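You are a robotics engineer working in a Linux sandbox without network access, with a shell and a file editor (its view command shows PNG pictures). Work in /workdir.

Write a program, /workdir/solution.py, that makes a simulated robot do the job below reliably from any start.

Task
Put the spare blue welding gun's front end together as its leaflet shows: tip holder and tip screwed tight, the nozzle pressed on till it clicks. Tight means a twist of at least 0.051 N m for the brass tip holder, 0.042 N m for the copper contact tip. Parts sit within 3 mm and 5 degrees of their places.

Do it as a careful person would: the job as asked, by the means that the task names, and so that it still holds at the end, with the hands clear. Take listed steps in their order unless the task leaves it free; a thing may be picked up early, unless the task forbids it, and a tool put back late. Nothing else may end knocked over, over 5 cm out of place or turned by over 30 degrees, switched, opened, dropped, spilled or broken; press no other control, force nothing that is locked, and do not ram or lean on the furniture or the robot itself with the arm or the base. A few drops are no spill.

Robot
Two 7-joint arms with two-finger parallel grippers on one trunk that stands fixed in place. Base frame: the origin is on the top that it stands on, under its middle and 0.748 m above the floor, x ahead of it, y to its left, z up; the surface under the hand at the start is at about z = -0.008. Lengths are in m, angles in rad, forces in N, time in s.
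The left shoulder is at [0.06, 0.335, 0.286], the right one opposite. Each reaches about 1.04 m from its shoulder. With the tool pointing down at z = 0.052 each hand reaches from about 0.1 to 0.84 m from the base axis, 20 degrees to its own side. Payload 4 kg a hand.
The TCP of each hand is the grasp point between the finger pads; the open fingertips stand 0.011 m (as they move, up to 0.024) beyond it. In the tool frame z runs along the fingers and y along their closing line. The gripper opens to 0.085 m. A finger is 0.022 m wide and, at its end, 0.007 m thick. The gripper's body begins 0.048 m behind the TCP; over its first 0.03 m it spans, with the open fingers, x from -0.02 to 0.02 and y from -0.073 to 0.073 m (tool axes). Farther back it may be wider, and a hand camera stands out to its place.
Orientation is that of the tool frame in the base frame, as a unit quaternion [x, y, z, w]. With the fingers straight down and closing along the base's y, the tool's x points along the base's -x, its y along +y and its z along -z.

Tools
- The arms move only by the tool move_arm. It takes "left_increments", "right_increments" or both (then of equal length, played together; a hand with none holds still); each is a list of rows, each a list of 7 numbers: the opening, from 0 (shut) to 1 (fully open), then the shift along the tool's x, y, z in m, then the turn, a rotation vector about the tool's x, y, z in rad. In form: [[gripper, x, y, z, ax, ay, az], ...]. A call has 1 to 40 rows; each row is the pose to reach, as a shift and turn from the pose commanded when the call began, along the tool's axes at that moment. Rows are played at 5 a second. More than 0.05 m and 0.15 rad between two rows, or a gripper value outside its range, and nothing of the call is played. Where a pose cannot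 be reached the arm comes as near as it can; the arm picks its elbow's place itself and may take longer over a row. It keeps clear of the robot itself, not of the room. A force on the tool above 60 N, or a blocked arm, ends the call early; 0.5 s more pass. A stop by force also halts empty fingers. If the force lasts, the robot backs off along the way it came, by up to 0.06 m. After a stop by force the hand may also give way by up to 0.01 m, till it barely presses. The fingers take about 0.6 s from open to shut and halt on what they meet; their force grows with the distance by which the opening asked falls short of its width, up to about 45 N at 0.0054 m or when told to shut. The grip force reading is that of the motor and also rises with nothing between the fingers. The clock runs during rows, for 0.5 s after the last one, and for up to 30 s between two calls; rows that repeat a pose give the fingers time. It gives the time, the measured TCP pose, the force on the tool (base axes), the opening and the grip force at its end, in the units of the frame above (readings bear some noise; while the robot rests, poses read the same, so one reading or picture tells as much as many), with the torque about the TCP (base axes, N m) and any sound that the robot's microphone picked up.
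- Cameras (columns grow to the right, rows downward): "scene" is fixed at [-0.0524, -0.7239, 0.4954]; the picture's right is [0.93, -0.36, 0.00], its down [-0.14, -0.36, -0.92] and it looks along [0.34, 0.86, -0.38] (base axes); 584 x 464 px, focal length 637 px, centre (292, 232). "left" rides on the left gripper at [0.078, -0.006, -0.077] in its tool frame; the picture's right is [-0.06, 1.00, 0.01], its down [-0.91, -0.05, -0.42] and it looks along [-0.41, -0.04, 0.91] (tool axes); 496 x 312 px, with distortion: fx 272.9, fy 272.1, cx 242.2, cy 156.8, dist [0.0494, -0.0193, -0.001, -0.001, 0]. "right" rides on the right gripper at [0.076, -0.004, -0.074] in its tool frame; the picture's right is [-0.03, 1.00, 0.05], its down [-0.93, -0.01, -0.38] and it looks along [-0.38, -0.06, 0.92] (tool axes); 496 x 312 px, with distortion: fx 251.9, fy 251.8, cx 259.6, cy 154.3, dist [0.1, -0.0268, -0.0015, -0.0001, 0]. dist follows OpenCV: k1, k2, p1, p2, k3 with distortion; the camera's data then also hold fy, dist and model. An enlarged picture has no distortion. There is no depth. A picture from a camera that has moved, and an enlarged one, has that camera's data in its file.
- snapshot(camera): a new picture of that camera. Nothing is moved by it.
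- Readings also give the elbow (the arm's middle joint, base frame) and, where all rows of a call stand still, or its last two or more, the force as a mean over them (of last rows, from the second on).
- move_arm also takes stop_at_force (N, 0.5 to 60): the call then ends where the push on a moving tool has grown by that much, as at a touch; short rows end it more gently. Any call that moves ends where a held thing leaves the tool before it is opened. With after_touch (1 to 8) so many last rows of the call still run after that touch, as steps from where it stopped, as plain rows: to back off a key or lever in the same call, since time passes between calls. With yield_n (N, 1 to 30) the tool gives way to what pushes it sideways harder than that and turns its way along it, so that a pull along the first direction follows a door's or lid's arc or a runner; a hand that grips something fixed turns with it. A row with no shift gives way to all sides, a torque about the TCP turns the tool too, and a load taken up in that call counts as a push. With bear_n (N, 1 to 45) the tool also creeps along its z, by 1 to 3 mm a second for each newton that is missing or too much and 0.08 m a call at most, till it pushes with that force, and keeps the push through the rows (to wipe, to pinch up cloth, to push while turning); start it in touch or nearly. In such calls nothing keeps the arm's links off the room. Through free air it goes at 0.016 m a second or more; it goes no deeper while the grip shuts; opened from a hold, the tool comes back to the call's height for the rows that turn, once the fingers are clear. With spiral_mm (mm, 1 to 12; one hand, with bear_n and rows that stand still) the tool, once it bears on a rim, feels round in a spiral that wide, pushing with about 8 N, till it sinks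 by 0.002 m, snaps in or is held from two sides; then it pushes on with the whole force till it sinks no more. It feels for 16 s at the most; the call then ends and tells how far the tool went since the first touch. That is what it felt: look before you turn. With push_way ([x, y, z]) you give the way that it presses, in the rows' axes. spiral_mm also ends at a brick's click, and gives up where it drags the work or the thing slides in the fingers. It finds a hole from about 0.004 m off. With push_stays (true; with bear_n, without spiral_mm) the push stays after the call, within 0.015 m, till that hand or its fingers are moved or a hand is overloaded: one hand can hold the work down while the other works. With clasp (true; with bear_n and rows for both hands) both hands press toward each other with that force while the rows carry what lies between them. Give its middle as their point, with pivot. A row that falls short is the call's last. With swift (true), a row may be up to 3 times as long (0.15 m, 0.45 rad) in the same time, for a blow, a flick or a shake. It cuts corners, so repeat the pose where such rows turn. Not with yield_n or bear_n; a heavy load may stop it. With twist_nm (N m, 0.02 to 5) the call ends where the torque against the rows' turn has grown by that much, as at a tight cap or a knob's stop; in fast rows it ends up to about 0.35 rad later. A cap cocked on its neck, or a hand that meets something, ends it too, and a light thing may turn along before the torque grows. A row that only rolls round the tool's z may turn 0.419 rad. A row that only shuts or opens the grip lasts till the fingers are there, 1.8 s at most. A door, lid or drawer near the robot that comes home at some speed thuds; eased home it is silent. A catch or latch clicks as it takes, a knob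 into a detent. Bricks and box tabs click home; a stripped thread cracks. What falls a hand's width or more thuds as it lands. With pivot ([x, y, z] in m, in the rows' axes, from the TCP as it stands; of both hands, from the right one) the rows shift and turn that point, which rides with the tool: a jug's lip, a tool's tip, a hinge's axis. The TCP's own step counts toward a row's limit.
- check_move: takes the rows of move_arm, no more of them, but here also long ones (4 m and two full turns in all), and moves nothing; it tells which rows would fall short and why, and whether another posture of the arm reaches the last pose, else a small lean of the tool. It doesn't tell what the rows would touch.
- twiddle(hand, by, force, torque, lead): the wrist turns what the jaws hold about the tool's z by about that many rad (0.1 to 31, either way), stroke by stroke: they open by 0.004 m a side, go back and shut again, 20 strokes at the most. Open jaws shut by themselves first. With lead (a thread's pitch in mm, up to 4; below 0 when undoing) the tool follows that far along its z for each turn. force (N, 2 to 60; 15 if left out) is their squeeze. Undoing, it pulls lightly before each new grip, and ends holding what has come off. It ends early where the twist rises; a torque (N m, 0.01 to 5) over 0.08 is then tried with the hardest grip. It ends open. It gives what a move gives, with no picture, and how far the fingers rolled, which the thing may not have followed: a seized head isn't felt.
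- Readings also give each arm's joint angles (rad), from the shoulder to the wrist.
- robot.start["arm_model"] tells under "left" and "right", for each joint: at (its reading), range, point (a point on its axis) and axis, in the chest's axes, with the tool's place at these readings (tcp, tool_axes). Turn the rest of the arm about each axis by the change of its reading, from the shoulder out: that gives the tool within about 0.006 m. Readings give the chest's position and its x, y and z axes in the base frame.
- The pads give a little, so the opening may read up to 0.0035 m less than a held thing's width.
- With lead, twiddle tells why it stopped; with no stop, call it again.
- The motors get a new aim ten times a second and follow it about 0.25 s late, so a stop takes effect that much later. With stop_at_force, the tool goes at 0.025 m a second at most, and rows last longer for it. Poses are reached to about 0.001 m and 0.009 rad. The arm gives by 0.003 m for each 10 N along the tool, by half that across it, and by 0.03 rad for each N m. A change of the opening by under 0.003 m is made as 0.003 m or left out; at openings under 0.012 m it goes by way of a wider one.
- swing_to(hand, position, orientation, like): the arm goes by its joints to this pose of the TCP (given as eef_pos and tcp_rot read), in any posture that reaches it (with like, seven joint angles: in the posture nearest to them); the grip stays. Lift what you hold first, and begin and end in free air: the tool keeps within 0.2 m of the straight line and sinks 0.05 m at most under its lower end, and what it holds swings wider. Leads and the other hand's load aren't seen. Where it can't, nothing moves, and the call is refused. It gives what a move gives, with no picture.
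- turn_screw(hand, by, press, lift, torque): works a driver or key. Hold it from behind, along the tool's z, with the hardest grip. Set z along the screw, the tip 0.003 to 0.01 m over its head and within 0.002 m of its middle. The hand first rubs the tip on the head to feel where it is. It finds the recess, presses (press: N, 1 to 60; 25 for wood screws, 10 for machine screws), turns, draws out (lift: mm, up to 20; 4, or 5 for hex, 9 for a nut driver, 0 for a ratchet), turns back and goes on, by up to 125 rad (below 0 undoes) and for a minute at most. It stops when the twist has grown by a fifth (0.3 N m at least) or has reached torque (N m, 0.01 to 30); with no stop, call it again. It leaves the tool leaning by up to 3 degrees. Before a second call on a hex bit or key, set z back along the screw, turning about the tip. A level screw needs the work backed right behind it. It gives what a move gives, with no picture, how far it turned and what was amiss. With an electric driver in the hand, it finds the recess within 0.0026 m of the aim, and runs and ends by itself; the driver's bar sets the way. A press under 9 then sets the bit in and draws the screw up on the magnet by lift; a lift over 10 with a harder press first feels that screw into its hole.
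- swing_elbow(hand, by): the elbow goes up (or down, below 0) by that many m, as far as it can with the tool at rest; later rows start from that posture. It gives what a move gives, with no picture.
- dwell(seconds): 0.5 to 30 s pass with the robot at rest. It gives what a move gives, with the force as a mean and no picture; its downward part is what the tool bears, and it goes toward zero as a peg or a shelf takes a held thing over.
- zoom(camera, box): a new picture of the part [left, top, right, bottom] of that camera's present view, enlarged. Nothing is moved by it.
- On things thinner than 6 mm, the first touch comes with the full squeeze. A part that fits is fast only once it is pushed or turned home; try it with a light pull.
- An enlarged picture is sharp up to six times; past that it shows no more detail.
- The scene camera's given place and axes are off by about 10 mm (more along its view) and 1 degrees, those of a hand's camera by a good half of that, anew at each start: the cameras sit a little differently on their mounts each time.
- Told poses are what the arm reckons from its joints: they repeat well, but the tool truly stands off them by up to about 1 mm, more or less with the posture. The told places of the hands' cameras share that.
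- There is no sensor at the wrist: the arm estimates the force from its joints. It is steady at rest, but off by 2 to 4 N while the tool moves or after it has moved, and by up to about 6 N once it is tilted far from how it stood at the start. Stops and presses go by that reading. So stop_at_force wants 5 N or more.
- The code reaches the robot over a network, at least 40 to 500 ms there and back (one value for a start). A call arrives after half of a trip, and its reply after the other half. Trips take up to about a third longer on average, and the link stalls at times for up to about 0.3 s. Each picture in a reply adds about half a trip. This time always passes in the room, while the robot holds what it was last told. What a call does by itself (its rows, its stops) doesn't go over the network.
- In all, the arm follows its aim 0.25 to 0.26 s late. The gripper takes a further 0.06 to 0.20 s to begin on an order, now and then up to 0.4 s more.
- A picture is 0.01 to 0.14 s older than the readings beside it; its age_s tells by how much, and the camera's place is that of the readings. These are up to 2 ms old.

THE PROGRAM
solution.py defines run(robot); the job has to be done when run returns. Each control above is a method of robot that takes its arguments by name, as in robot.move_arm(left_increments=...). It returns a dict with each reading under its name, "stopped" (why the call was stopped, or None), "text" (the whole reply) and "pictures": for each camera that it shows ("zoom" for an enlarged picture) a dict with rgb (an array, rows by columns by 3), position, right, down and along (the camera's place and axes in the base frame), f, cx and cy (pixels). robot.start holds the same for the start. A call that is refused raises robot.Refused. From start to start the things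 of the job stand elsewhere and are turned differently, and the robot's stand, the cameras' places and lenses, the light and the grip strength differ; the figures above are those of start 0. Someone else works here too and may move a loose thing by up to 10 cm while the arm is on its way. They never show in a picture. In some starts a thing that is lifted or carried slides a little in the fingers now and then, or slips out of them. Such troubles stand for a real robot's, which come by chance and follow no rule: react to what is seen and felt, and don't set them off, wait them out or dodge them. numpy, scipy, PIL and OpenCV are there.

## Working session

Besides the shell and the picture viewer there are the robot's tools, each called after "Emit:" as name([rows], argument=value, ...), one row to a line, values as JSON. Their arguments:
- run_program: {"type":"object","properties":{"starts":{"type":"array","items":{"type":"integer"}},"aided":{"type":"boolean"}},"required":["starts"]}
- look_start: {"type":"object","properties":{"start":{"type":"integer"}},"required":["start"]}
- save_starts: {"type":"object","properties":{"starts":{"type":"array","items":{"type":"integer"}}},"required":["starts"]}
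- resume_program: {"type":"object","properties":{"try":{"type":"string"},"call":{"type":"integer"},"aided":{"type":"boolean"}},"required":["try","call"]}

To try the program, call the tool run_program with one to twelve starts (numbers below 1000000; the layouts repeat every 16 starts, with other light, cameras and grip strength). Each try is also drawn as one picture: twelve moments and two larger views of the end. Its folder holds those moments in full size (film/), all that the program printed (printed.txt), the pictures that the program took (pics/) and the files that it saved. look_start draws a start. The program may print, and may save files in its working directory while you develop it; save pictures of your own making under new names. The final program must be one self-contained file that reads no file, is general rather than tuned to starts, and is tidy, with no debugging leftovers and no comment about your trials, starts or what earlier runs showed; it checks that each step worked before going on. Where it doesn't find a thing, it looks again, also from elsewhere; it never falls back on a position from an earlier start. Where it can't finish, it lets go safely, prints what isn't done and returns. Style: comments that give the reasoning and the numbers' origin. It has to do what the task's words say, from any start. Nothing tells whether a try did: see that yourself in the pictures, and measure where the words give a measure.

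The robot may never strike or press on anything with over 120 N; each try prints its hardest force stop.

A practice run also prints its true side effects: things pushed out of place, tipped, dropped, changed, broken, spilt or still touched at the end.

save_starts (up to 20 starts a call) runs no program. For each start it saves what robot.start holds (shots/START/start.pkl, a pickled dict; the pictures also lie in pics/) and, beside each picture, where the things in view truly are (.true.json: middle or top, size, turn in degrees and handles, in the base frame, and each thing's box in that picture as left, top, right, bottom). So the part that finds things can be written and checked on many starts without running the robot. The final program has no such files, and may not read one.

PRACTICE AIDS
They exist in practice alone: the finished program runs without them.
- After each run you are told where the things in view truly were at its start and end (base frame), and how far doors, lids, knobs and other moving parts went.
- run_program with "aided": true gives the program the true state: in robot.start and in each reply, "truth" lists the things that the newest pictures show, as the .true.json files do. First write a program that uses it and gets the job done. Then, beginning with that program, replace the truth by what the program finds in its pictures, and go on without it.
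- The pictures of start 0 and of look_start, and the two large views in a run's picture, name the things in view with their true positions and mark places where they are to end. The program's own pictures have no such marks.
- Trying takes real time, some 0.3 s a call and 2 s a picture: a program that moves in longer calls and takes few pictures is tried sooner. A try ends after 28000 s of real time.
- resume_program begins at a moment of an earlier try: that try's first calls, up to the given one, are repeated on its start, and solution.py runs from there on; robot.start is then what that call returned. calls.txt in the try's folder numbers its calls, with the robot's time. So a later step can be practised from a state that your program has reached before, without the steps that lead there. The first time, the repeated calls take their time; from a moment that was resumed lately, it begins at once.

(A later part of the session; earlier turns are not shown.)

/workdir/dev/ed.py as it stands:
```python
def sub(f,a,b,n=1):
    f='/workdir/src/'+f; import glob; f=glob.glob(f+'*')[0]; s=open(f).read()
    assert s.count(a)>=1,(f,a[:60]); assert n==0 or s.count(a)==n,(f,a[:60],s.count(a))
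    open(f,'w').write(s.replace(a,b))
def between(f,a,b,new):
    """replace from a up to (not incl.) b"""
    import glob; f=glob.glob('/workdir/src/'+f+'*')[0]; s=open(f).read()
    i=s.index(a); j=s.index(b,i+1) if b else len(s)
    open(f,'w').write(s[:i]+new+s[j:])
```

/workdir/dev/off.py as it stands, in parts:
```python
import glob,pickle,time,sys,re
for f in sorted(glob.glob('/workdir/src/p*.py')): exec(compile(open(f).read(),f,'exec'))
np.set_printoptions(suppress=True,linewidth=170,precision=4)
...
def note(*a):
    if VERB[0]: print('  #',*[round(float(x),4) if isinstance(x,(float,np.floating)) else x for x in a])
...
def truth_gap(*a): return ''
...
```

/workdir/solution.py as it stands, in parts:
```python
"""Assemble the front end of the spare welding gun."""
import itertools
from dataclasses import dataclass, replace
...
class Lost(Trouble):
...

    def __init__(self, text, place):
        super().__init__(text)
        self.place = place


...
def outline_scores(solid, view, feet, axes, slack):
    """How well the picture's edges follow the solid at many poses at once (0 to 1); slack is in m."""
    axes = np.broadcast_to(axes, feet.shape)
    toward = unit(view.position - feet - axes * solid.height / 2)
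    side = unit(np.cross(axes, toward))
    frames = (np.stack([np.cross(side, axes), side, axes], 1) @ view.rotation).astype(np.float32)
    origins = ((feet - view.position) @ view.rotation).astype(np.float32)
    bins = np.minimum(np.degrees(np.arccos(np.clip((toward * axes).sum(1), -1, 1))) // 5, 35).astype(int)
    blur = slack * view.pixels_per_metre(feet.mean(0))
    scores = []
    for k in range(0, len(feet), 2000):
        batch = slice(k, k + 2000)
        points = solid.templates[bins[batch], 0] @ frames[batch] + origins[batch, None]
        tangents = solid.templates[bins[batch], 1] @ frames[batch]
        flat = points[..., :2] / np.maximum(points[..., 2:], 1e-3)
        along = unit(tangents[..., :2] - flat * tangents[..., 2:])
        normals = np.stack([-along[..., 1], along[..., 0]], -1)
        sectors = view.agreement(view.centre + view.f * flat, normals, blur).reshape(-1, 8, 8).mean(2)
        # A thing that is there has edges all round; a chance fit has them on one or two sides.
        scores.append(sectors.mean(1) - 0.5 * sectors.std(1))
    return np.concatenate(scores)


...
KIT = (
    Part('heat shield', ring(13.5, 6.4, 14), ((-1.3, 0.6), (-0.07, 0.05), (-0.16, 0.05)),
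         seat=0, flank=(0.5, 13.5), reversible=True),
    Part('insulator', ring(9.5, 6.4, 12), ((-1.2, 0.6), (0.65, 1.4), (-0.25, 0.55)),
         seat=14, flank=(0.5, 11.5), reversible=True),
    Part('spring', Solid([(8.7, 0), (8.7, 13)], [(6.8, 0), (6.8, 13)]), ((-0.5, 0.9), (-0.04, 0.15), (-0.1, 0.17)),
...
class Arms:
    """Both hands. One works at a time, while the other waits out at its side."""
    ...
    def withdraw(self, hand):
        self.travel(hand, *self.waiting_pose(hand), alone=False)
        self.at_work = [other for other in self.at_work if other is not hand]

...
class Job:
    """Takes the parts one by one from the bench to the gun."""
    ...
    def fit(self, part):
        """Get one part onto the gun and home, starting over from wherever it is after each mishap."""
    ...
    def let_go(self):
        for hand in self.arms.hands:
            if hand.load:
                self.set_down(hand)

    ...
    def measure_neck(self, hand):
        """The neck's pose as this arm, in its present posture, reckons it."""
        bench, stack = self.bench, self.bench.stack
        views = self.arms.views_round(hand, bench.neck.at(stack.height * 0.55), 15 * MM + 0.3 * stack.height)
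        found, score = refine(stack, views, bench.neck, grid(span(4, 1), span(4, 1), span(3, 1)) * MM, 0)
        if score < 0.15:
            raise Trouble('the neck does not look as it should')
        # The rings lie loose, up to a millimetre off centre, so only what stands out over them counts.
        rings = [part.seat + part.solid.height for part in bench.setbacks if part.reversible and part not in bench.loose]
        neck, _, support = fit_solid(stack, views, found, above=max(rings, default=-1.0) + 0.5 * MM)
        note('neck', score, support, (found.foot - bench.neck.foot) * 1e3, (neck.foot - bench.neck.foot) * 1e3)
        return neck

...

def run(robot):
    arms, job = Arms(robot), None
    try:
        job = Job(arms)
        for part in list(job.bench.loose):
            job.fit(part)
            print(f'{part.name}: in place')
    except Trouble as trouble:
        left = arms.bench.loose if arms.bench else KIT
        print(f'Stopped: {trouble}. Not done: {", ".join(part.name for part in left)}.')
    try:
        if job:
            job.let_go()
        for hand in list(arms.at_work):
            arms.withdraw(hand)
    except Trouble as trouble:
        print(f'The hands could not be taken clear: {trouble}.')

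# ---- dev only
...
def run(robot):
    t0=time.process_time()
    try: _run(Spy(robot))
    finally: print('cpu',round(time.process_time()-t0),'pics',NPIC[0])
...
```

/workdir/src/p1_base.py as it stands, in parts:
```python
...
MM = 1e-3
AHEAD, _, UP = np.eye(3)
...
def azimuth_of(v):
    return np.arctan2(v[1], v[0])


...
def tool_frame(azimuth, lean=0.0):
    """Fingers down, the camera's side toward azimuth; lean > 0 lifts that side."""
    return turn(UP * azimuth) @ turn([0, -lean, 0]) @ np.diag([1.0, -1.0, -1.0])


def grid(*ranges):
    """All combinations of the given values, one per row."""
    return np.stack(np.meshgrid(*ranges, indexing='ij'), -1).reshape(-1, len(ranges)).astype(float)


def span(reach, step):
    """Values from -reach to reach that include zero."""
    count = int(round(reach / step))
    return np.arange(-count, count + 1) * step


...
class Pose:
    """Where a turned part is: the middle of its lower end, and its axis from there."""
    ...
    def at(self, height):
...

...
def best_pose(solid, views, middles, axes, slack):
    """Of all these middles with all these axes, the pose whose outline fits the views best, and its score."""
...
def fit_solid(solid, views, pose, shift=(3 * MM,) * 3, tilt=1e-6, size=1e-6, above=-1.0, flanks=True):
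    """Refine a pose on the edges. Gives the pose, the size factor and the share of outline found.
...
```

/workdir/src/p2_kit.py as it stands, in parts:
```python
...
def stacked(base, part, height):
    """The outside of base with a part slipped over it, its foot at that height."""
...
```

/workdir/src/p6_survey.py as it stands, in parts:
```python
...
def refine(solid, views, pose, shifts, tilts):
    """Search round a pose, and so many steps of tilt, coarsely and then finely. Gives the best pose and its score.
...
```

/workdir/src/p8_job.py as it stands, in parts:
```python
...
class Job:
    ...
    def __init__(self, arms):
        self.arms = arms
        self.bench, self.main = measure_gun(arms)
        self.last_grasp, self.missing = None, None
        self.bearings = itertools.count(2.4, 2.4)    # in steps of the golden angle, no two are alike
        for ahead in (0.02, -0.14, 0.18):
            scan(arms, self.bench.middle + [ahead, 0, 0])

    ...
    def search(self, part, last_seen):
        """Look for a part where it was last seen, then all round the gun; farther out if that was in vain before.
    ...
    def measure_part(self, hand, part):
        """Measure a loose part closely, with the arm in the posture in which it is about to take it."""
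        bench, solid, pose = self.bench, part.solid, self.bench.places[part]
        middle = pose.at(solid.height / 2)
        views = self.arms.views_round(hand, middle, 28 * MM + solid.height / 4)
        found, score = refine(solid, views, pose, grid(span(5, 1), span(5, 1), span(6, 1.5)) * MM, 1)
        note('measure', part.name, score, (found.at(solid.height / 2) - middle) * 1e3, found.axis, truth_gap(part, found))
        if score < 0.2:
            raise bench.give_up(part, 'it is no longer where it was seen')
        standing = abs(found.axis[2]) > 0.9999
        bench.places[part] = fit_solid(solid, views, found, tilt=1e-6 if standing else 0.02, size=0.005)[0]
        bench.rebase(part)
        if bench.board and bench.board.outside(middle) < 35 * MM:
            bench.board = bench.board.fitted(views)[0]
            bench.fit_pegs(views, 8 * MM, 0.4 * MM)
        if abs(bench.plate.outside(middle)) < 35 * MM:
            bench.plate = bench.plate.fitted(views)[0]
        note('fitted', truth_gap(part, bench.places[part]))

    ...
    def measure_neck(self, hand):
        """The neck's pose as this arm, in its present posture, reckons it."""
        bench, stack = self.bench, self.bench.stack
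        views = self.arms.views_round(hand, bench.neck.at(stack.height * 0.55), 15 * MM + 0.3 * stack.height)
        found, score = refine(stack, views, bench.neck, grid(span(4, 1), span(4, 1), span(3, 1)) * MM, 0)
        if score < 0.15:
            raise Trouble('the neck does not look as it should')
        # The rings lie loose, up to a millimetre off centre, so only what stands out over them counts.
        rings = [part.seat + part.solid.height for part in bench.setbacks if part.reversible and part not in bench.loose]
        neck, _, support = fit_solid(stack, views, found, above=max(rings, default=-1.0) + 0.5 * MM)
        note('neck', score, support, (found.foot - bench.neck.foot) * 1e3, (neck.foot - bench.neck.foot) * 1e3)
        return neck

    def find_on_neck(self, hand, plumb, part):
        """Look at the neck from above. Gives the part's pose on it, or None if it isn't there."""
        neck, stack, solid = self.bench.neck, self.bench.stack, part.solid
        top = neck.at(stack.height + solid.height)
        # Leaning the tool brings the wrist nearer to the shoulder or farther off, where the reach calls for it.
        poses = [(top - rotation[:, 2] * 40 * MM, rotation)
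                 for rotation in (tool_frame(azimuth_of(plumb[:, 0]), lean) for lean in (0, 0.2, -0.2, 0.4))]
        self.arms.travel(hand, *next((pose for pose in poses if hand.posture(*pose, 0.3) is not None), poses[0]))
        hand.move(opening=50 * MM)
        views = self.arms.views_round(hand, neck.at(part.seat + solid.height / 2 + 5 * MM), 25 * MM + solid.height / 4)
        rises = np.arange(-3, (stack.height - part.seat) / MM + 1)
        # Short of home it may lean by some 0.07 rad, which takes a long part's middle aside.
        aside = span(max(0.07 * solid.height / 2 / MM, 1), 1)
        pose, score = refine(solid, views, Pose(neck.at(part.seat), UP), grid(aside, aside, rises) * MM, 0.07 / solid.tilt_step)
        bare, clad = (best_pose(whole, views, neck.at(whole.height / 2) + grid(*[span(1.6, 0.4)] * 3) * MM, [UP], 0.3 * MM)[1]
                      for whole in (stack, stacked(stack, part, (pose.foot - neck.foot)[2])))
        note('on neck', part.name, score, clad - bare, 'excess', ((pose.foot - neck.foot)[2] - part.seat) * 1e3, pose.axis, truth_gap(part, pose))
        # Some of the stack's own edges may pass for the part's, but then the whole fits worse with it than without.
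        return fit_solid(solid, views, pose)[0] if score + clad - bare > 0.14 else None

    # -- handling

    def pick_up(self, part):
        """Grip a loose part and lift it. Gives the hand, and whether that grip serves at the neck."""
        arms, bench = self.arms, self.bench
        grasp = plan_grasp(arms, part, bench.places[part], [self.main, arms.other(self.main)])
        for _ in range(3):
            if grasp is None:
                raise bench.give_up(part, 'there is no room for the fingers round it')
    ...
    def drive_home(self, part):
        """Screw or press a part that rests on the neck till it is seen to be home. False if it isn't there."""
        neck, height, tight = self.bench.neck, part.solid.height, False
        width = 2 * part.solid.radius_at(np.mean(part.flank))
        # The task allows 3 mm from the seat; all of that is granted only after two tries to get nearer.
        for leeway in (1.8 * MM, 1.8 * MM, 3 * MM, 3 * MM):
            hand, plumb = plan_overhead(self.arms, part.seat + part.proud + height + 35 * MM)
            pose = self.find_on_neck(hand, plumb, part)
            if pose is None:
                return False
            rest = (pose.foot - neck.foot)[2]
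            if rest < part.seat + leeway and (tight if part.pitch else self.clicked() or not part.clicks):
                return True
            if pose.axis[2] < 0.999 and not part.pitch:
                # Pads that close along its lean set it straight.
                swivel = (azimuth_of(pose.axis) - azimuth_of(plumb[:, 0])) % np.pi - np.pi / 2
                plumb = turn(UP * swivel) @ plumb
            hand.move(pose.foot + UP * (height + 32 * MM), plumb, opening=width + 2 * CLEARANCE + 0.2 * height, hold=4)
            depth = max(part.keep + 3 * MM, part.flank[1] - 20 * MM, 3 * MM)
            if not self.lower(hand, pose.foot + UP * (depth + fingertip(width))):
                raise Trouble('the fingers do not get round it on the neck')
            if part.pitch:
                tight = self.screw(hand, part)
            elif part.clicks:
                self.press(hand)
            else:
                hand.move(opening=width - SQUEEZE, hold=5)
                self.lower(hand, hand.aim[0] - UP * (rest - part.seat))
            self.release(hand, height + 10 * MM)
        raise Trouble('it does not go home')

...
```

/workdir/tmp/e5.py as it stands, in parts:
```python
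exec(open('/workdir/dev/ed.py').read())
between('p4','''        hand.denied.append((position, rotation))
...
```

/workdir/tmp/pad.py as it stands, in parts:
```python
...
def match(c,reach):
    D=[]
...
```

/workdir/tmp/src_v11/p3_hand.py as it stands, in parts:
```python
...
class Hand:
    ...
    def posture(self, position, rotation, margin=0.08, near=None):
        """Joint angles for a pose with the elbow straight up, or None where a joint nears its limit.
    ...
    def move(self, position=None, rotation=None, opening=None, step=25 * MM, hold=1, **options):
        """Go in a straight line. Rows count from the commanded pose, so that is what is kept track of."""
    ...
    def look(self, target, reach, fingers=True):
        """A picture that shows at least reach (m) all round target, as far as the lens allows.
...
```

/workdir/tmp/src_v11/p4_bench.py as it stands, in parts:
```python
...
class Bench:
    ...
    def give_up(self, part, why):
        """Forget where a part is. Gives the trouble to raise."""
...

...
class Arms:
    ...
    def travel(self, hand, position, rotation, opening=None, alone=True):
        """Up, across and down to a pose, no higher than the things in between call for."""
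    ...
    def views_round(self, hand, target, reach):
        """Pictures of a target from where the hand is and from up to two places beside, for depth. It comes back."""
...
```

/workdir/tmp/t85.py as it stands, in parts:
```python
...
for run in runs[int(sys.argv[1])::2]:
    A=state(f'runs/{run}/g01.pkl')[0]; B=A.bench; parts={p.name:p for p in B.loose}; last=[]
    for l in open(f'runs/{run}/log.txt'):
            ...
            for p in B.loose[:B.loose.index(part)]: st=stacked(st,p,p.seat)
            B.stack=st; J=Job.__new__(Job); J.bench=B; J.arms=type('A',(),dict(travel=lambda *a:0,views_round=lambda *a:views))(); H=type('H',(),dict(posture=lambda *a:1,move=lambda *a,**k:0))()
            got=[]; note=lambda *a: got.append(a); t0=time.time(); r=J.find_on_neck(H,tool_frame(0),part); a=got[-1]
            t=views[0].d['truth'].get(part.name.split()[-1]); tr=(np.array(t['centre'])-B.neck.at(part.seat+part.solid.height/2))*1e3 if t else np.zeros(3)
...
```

```bash
cd /workdir && cat > tmp/e.py <<'E'
exec(open('dev/ed.py').read())
between('p8','    def find_on_neck(','    # -- handling','''    def look_at_neck(self, hand, plumb, part):
        """Views from above of the place on the neck where a part should be."""
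        neck, height = self.bench.neck, part.solid.height
        top = neck.at(self.bench.stack.height + height)
        # Leaning the tool brings the wrist nearer to the shoulder or farther off, where the reach calls for it.
        poses = [(top - rotation[:, 2] * 40 * MM, rotation)
                 for rotation in (tool_frame(azimuth_of(plumb[:, 0]), lean) for lean in (0, 0.2, -0.2, 0.4))]
        self.arms.travel(hand, *next((pose for pose in poses if hand.posture(*pose, 0.3) is not None), poses[0]))
        hand.move(opening=50 * MM)
        return self.arms.views_round(hand, neck.at(part.seat + height / 2 + 5 * MM), 25 * MM + height / 4)

    def find_on_neck(self, hand, views, part):
        """The part's pose on the neck and its height over its seat, or None if it isn't there."""
        stack, solid = self.bench.stack, part.solid
        # The two arms reckon heights up to 3 mm apart, so they count from the stack as this hand sees it.
        # The nozzle hides the stack, and has to do with the last such look.
        neck = self.necks.get(hand, self.bench.neck)
        if not part.clicks:
            rough, _ = refine(stack, views, neck, grid(*[span(3, 1)] * 3) * MM, 0)
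            neck = self.necks[hand] = fit_solid(stack, views, rough)[0]
        rises = np.arange(-3, (stack.height - part.seat) / MM + 1)
        # Short of home it may lean by some 0.07 rad, which takes a long part's middle aside.
        aside = span(max(0.07 * solid.height / 2 / MM, 1), 1)
        pose, score = refine(solid, views, Pose(neck.at(part.seat), UP), grid(aside, aside, rises) * MM, 0.07 / solid.tilt_step)
        pose = fit_solid(solid, views, pose)[0]
        excess = (pose.foot - neck.foot)[2] - part.seat
        bare, clad = (best_pose(whole, views, neck.at(whole.height / 2) + grid(*[span(1.6, 0.4)] * 3) * MM, [UP], 0.3 * MM)[1]
                      for whole in (stack, stacked(stack, part, part.seat + excess)))
        note('on neck', part.name, score, clad - bare, 'excess', excess * 1e3, pose.axis, truth_gap(part, pose))
        # Some of the stack's own edges may pass for the part's. These lie below its seat, or the whole fits better without it.
        return (pose, excess) if score + clad - bare > 0.14 and excess > -3.5 * MM else None

''')
sub('p8','''            pose = self.find_on_neck(hand, plumb, part)
            if pose is None:
                return False
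            rest = (pose.foot - neck.foot)[2]
            if rest < part.seat + leeway and''','''            found = self.find_on_neck(hand, self.look_at_neck(hand, plumb, part), part)
            if found is None:
                return False
            pose, excess = found
            if excess < leeway and''')
sub('p8','UP * (rest - part.seat))','UP * excess)')
sub('p8','''        neck, height, tight = self.bench.neck, part.solid.height, False
''','''        height, tight = part.solid.height, False
''')
sub('p8','''        self.last_grasp, self.missing = None, None
''','''        self.last_grasp, self.missing, self.necks = None, None, {}
''')
sub('p8','''(neck.foot - bench.neck.foot) * 1e3)
        return neck
''','''(neck.foot - bench.neck.foot) * 1e3)
        self.necks.setdefault(hand, neck)
        return neck
''')
sub('p8','''        if score < 0.2:
            raise bench.give_up(part, 'it is no longer where it was seen')
''','''        if score < (0.28 if part.coiled else 0.16):
            # It may just be hidden from this side, so the next try comes from another.
            hand.denied.append(hand.aim)
            raise bench.give_up(part, 'it is not to be seen where it was')
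''')
E
python3 tmp/e.py; sed -i 's/J.bench=B;/J.bench=B; J.necks=NK;/; s/J.find_on_neck(H,tool_frame(0),part)/J.find_on_neck(views[0].d["hand"],views,part); r=r and r[0]/; s/last=\[\]$/last=[]/; s/parts={p.name:p for p in B.loose};/parts={p.name:p for p in B.loose}; NK={};/' tmp/t85.py;  (python3 tmp/t85.py 0 > tmp/o0.txt &); timeout 570 python3 tmp/t85.py 1 > tmp/o1.txt
```

```text
(no output)
```

```bash
cd /workdir && for i in $(seq 60); do [ $(wc -l < tmp/o0.txt) -ge 232 ] && break; sleep 4; done; python3 - <<'E'
import re,numpy as np,collections
D=collections.defaultdict(list)
for f in '01':
  for l in open(f'/workdir/tmp/o{f}.txt'):
    m=re.search(r'(\d+_start\d+ \d+) (.*) old.*new (\S+) (\S+) (\S+) .*true \[(.*)\]',l); t=np.array(m.group(6).split(),float); a=[float(m.group(i)) for i in(3,4,5)]
    D[m.group(2),np.hypot(*t[:2])<8].append((a[0]+a[1],a[2]))
for k,v in D.items():
    v=np.array(v); print(k[0],'present' if k[1] else 'ABSENT',len(v),'sum',np.sort(v[:,0]).round(2)[[0,1%len(v),-1]],'excess',np.sort(v[:,1])[::max(len(v)//16,1)],v[:,1].max())
E
```

```text
heat shield present 52 sum [0.36 0.41 0.66] excess [-0.1  0.1  0.1  0.1  0.2  0.2  0.3  0.3  0.3  0.3  0.3  0.4  0.4  0.4
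  0.5  0.5  0.5  0.9] 0.9
insulator present 85 sum [0.28 0.3  0.45] excess [-0.2  0.   0.2  0.3  0.4  0.4  0.5  0.5  0.6  0.7  0.7  0.7  0.7  0.8
  0.8  0.9  0.9] 1.0
spring present 37 sum [0.41 0.44 0.6 ] excess [-0.7 -0.4 -0.2 -0.2 -0.1 -0.1 -0.   0.   0.   0.   0.   0.1  0.1  0.2
  0.3  0.4  0.5  0.5  0.9] 0.9
tip holder present 74 sum [0.57 0.62 0.82] excess [-1.2 -0.9 -0.8 -0.7 -0.6 -0.5 -0.4 -0.3  0.1  0.4  3.8  3.9  4.   4.1
  4.6  4.7  5.   5.4  5.9] 5.9
diffuser present 37 sum [0.52 0.54 0.81] excess [-0.6 -0.4 -0.3 -0.2 -0.2 -0.1 -0.1  0.  -0.   0.   0.1  0.1  0.1  0.2
  0.2  0.4  0.5  0.6  1. ] 1.0
contact tip present 72 sum [0.45 0.48 0.66] excess [-0.8 -0.5 -0.2 -0.2 -0.1  0.   0.1  0.3  0.4  3.2  3.4  3.6  3.7  3.8
  4.2  4.4  4.6  4.9] 5.1
nozzle present 41 sum [0.29 0.41 0.87] excess [-0.7 -0.4 -0.2 -0.1 -0.1  0.2  0.2  0.2  0.6  0.7  0.8  1.   1.1  1.1
  1.6  2.   2.5 15.5 20.5 21.4 22.6] 22.6
tip holder ABSENT 3 sum [-0.18 -0.16 -0.04] excess [-5.9 -5.2 -4.8] -4.8
nozzle ABSENT 6 sum [-0.41 -0.33 -0.2 ] excess [-6.1 -5.8 -5.7 -3.5 -3.3 -2.1] -2.1
contact tip ABSENT 13 sum [-0.1  -0.09  0.  ] excess [-4.9 -4.9 -4.4 -2.4 -1.7  0.3  0.5  0.5  2.3  2.8  4.6  6.   6.6] 6.6
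heat shield ABSENT 1 sum [-0.32 -0.32 -0.32] excess [5.3] 5.3
spring ABSENT 5 sum [0.07 0.1  0.16] excess [-6.4 -5.8 -5.5 -5.4 -5.2] -5.2
insulator ABSENT 3 sum [-0.11 -0.11 -0.07] excess [ 3.5  4.5 10.2] 10.2
```

```bash
cd /workdir && cat > tmp/e.py <<'E'
exec(open('dev/ed.py').read())
sub('p1','''"""Assemble the front end of the spare welding gun."""
''','''"""Assemble the front end of the spare blue welding gun.

1. Each hand's camera is calibrated on its own finger pads.
2. The gun is found by its blue handle, and its neck is measured: that gives the bench's height and the kit's size.
3. The bench is surveyed from above, for the loose parts and for whatever stands in the way.
4. In the leaflet's order, each part is measured, gripped, threaded onto the neck, screwed or pressed
   home, and then looked at. A part that has been moved, or has slipped away, is searched for afresh.

All parts are turned bodies, so one method finds them all: their outline is laid on the edges in
pictures from several places. Lengths are in m unless marked as mm, angles in rad.
"""
''')
sub('p1','''    """How well the picture's edges follow the solid at many poses at once (0 to 1); slack is in m."""
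''','''    """How well the picture's edges follow the solid at many poses at once; slack is in m.

    Some rims are always faint or hidden, so a thing in plain view scores 0.35 to 0.7 rather than 1, and a
    half hidden one about half of that. Chance fits on clutter reach 0.3, bare bench gives 0. Hence the limits
    used: about 0.33 to believe in a thing, about 0.15 to find it again where it is expected.
    """
''')
between('p8','def run(robot):',None,'''def run(robot):
    arms, job = Arms(robot), None
    try:
        job = Job(arms)
        for part in list(job.bench.loose):
            job.fit(part)
            print(f'{part.name}: in place')
    except Exception as trouble:    # whatever it was, the hands still have to let go and get clear
        left = arms.bench.loose if arms.bench else KIT
        print(f'Stopped: {trouble}. Not done: {", ".join(part.name for part in left)}.')
    try:
        if job:
            job.let_go()
        for hand in list(arms.at_work):
            arms.withdraw(hand)
    except Trouble as trouble:
        print(f'The hands could not be taken clear: {trouble}.')
''')
E
python3 tmp/e.py; cat > dev/final.py <<'E'
import glob,re,ast,sys
s=''.join(open(f).read() for f in sorted(glob.glob('/workdir/src/p*.py')))
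s='\n'.join(l for l in s.split('\n') if not re.match(r'\s*(if [^:]*: )?note\(|\s*noted = ',l))
s=s.replace("neck, _, support = fit_solid(stack, views, found, above=max(rings, default=-1.0) + 0.5 * MM)","neck = fit_solid(stack, views, found, above=max(rings, default=-1.0) + 0.5 * MM)[0]")
s=re.sub(r'\n+(# -{60,})',r'\n\n\n\1',s)
assert not re.search(r'\bnote\(|truth_gap|hold_gap|noted',s)
t=ast.parse(s)
# unused names
names=[n.id for n in ast.walk(t) if isinstance(n,ast.Name) and isinstance(n.ctx,ast.Load)]+[n.attr for n in ast.walk(t) if isinstance(n,ast.Attribute) and isinstance(n.ctx,ast.Load)]
for n in ast.walk(t):
    if isinstance(n,(ast.FunctionDef,ast.ClassDef)) and n.name not in names and n.name not in('run','__init__'): print('unused def',n.name)
    if isinstance(n,ast.Attribute) and isinstance(n.ctx,ast.Store) and n.attr not in names: print('unused attr',n.attr)
    if isinstance(n,ast.alias) and (n.asname or n.name) not in names: print('unused import',n.name)
    if isinstance(n,ast.Name) and isinstance(n.ctx,ast.Store) and n.id not in names and n.id!='_': print('unused name',n.id)
    if isinstance(n,ast.FunctionDef):
        ld={m.id for m in ast.walk(n) if isinstance(m,ast.Name) and isinstance(m.ctx,ast.Load)}
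        st={m.id for m in ast.walk(n) if isinstance(m,ast.Name) and isinstance(m.ctx,ast.Store)}|{a.arg for a in n.args.args}
        if st-ld-{'_','self'}: print('unused local',n.name,st-ld-{'_','self'})
for k,l in enumerate(s.split('\n'),1):
    if len(l)>120: print('long',k,len(l),l.strip()[:60])
open(sys.argv[1] if len(sys.argv)>1 else '/workdir/solution.py','w').write(s); print(s.count('\n'),'lines')
E
python3 dev/final.py tmp/final.py
```

```text
unused def angle_between
unused local outline_of {'view'}
long 224 124 """For each pixel place in a field of edge directions: about
long 342 130 scores = 0.6 * scores + 0.4 * template_scores(solid.turns, v
long 1007 123 lowest = np.minimum(a * x0, a * x1) + np.minimum(b * y0, b *
long 1098 121 Gives its lack of room (0 or less), the place to rise to, th
long 1108 130 for joints in np.vstack([np.linspace(a, b, int(np.abs(b - a)
long 1112 121 across = min(across, space.room(boxes, place, axes, spare) i
long 1122 124 """The roomiest way from a pose to that height: slanting fro
long 1132 124 room = min(space.room(boxes, place, rotation) for place in n
long 1286 130 heights = first.position[2] - 1 / np.arange(*nearness, 1 / (
long 1293 121 warp = cv2.getPerspectiveTransform(view.project(first.on_lev
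long 1393 121 return view.agreement(view.project(points), view.normals(poi
long 1494 122 ranks = [-np.inf if bench.taken(middle) or bench.doubts(part
long 1512 121 pose, _ = max((refine(solid, [close, close, *views[1:]], pos
long 1563 124 """The tool's lean for setting down a part with this axis in
long 1608 129 if any(np.linalg.norm(positions[-1] - place) < 0.04 and np.a
long 1617 122 return 2 * max(0.3 - spare, 0) + 0.04 * np.abs(postures[0, [
long 1722 121 cost = crowding(room) + strain(hand, space, [position, posit
long 1744 124 middles = middle + grid(span(10, 0.25), span(0.3, 0.3), span
long 1865 121 rings = [part.seat + part.solid.height for part in bench.set
long 1893 128 pose, score = refine(solid, views, Pose(neck.at(part.seat), 
long 1896 126 bare, clad = (best_pose(whole, views, neck.at(whole.height /
long 1898 127 # Some of the stack's own edges may pass for the part's. The
long 1976 122 arms.travel(hand, viewing_place(bench.neck, bench.stack, rot
2078 lines
```

```bash
cd /workdir && ls && cat dev/mk.sh && cat dev/final.py && python3 dev/final.py tmp/final.py && wc -l src/*.py
```

```text
__pycache__
dev
pics
runs
shots
solution.py
src
start0
tmp
#!/bin/bash
# mk.sh [script...] : build solution.py from src + dbg + scripts
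cd /workdir; cat src/p*.py dev/dbg.py "$@" > solution.py; python3 -m py_compile solution.py
import glob,re,ast,sys
s=''.join(open(f).read() for f in sorted(glob.glob('/workdir/src/p*.py')))
s='\n'.join(l for l in s.split('\n') if not re.match(r'\s*(if [^:]*: )?note\(|\s*noted = ',l))
s=s.replace("neck, _, support = fit_solid(stack, views, found, above=max(rings, default=-1.0) + 0.5 * MM)","neck = fit_solid(stack, views, found, above=max(rings, default=-1.0) + 0.5 * MM)[0]")
s=re.sub(r'\n+(# -{60,})',r'\n\n\n\1',s)
assert not re.search(r'\bnote\(|truth_gap|hold_gap|noted',s)
t=ast.parse(s)
# unused names
names=[n.id for n in ast.walk(t) if isinstance(n,ast.Name) and isinstance(n.ctx,ast.Load)]+[n.attr for n in ast.walk(t) if isinstance(n,ast.Attribute) and isinstance(n.ctx,ast.Load)]
for n in ast.walk(t):
    if isinstance(n,(ast.FunctionDef,ast.ClassDef)) and n.name not in names and n.name not in('run','__init__'): print('unused def',n.name)
    if isinstance(n,ast.Attribute) and isinstance(n.ctx,ast.Store) and n.attr not in names: print('unused attr',n.attr)
    if isinstance(n,ast.alias) and (n.asname or n.name) not in names: print('unused import',n.name)
    if isinstance(n,ast.Name) and isinstance(n.ctx,ast.Store) and n.id not in names and n.id!='_': print('unused name',n.id)
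    if isinstance(n,ast.FunctionDef):
        ld={m.id for m in ast.walk(n) if isinstance(m,ast.Name) and isinstance(m.ctx,ast.Load)}
        st={m.id for m in ast.walk(n) if isinstance(m,ast.Name) and isinstance(m.ctx,ast.Store)}|{a.arg for a in n.args.args}
        if st-ld-{'_','self'}: print('unused local',n.name,st-ld-{'_','self'})
for k,l in enumerate(s.split('\n'),1):
    if len(l)>120: print('long',k,len(l),l.strip()[:60])
open(sys.argv[1] if len(sys.argv)>1 else '/workdir/solution.py','w').write(s); print(s.count('\n'),'lines')
unused def angle_between
unused local outline_of {'view'}
long 224 124 """For each pixel place in a field of edge directions: about
long 342 130 scores = 0.6 * scores + 0.4 * template_scores(solid.turns, v
long 1007 123 lowest = np.minimum(a * x0, a * x1) + np.minimum(b * y0, b *
long 1098 121 Gives its lack of room (0 or less), the place to rise to, th
long 1108 130 for joints in np.vstack([np.linspace(a, b, int(np.abs(b - a)
long 1112 121 across = min(across, space.room(boxes, place, axes, spare) i
long 1122 124 """The roomiest way from a pose to that height: slanting fro
long 1132 124 room = min(space.room(boxes, place, rotation) for place in n
long 1286 130 heights = first.position[2] - 1 / np.arange(*nearness, 1 / (
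long 1293 121 warp = cv2.getPerspectiveTransform(view.project(first.on_lev
long 1393 121 return view.agreement(view.project(points), view.normals(poi
long 1494 122 ranks = [-np.inf if bench.taken(middle) or bench.doubts(part
long 1512 121 pose, _ = max((refine(solid, [close, close, *views[1:]], pos
long 1563 124 """The tool's lean for setting down a part with this axis in
long 1608 129 if any(np.linalg.norm(positions[-1] - place) < 0.04 and np.a
long 1617 122 return 2 * max(0.3 - spare, 0) + 0.04 * np.abs(postures[0, [
long 1722 121 cost = crowding(room) + strain(hand, space, [position, posit
long 1744 124 middles = middle + grid(span(10, 0.25), span(0.3, 0.3), span
long 1865 121 rings = [part.seat + part.solid.height for part in bench.set
long 1893 128 pose, score = refine(solid, views, Pose(neck.at(part.seat), 
long 1896 126 bare, clad = (best_pose(whole, views, neck.at(whole.height /
long 1898 127 # Some of the stack's own edges may pass for the part's. The
long 1976 122 arms.travel(hand, viewing_place(bench.neck, bench.stack, rot
2078 lines
   438 src/p1_base.py
    82 src/p2_kit.py
   263 src/p3_hand.py
   372 src/p4_bench.py
   115 src/p5_gun.py
   250 src/p6_survey.py
   212 src/p7_grasp.py
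   362 src/p8_job.py
  2094 total
```

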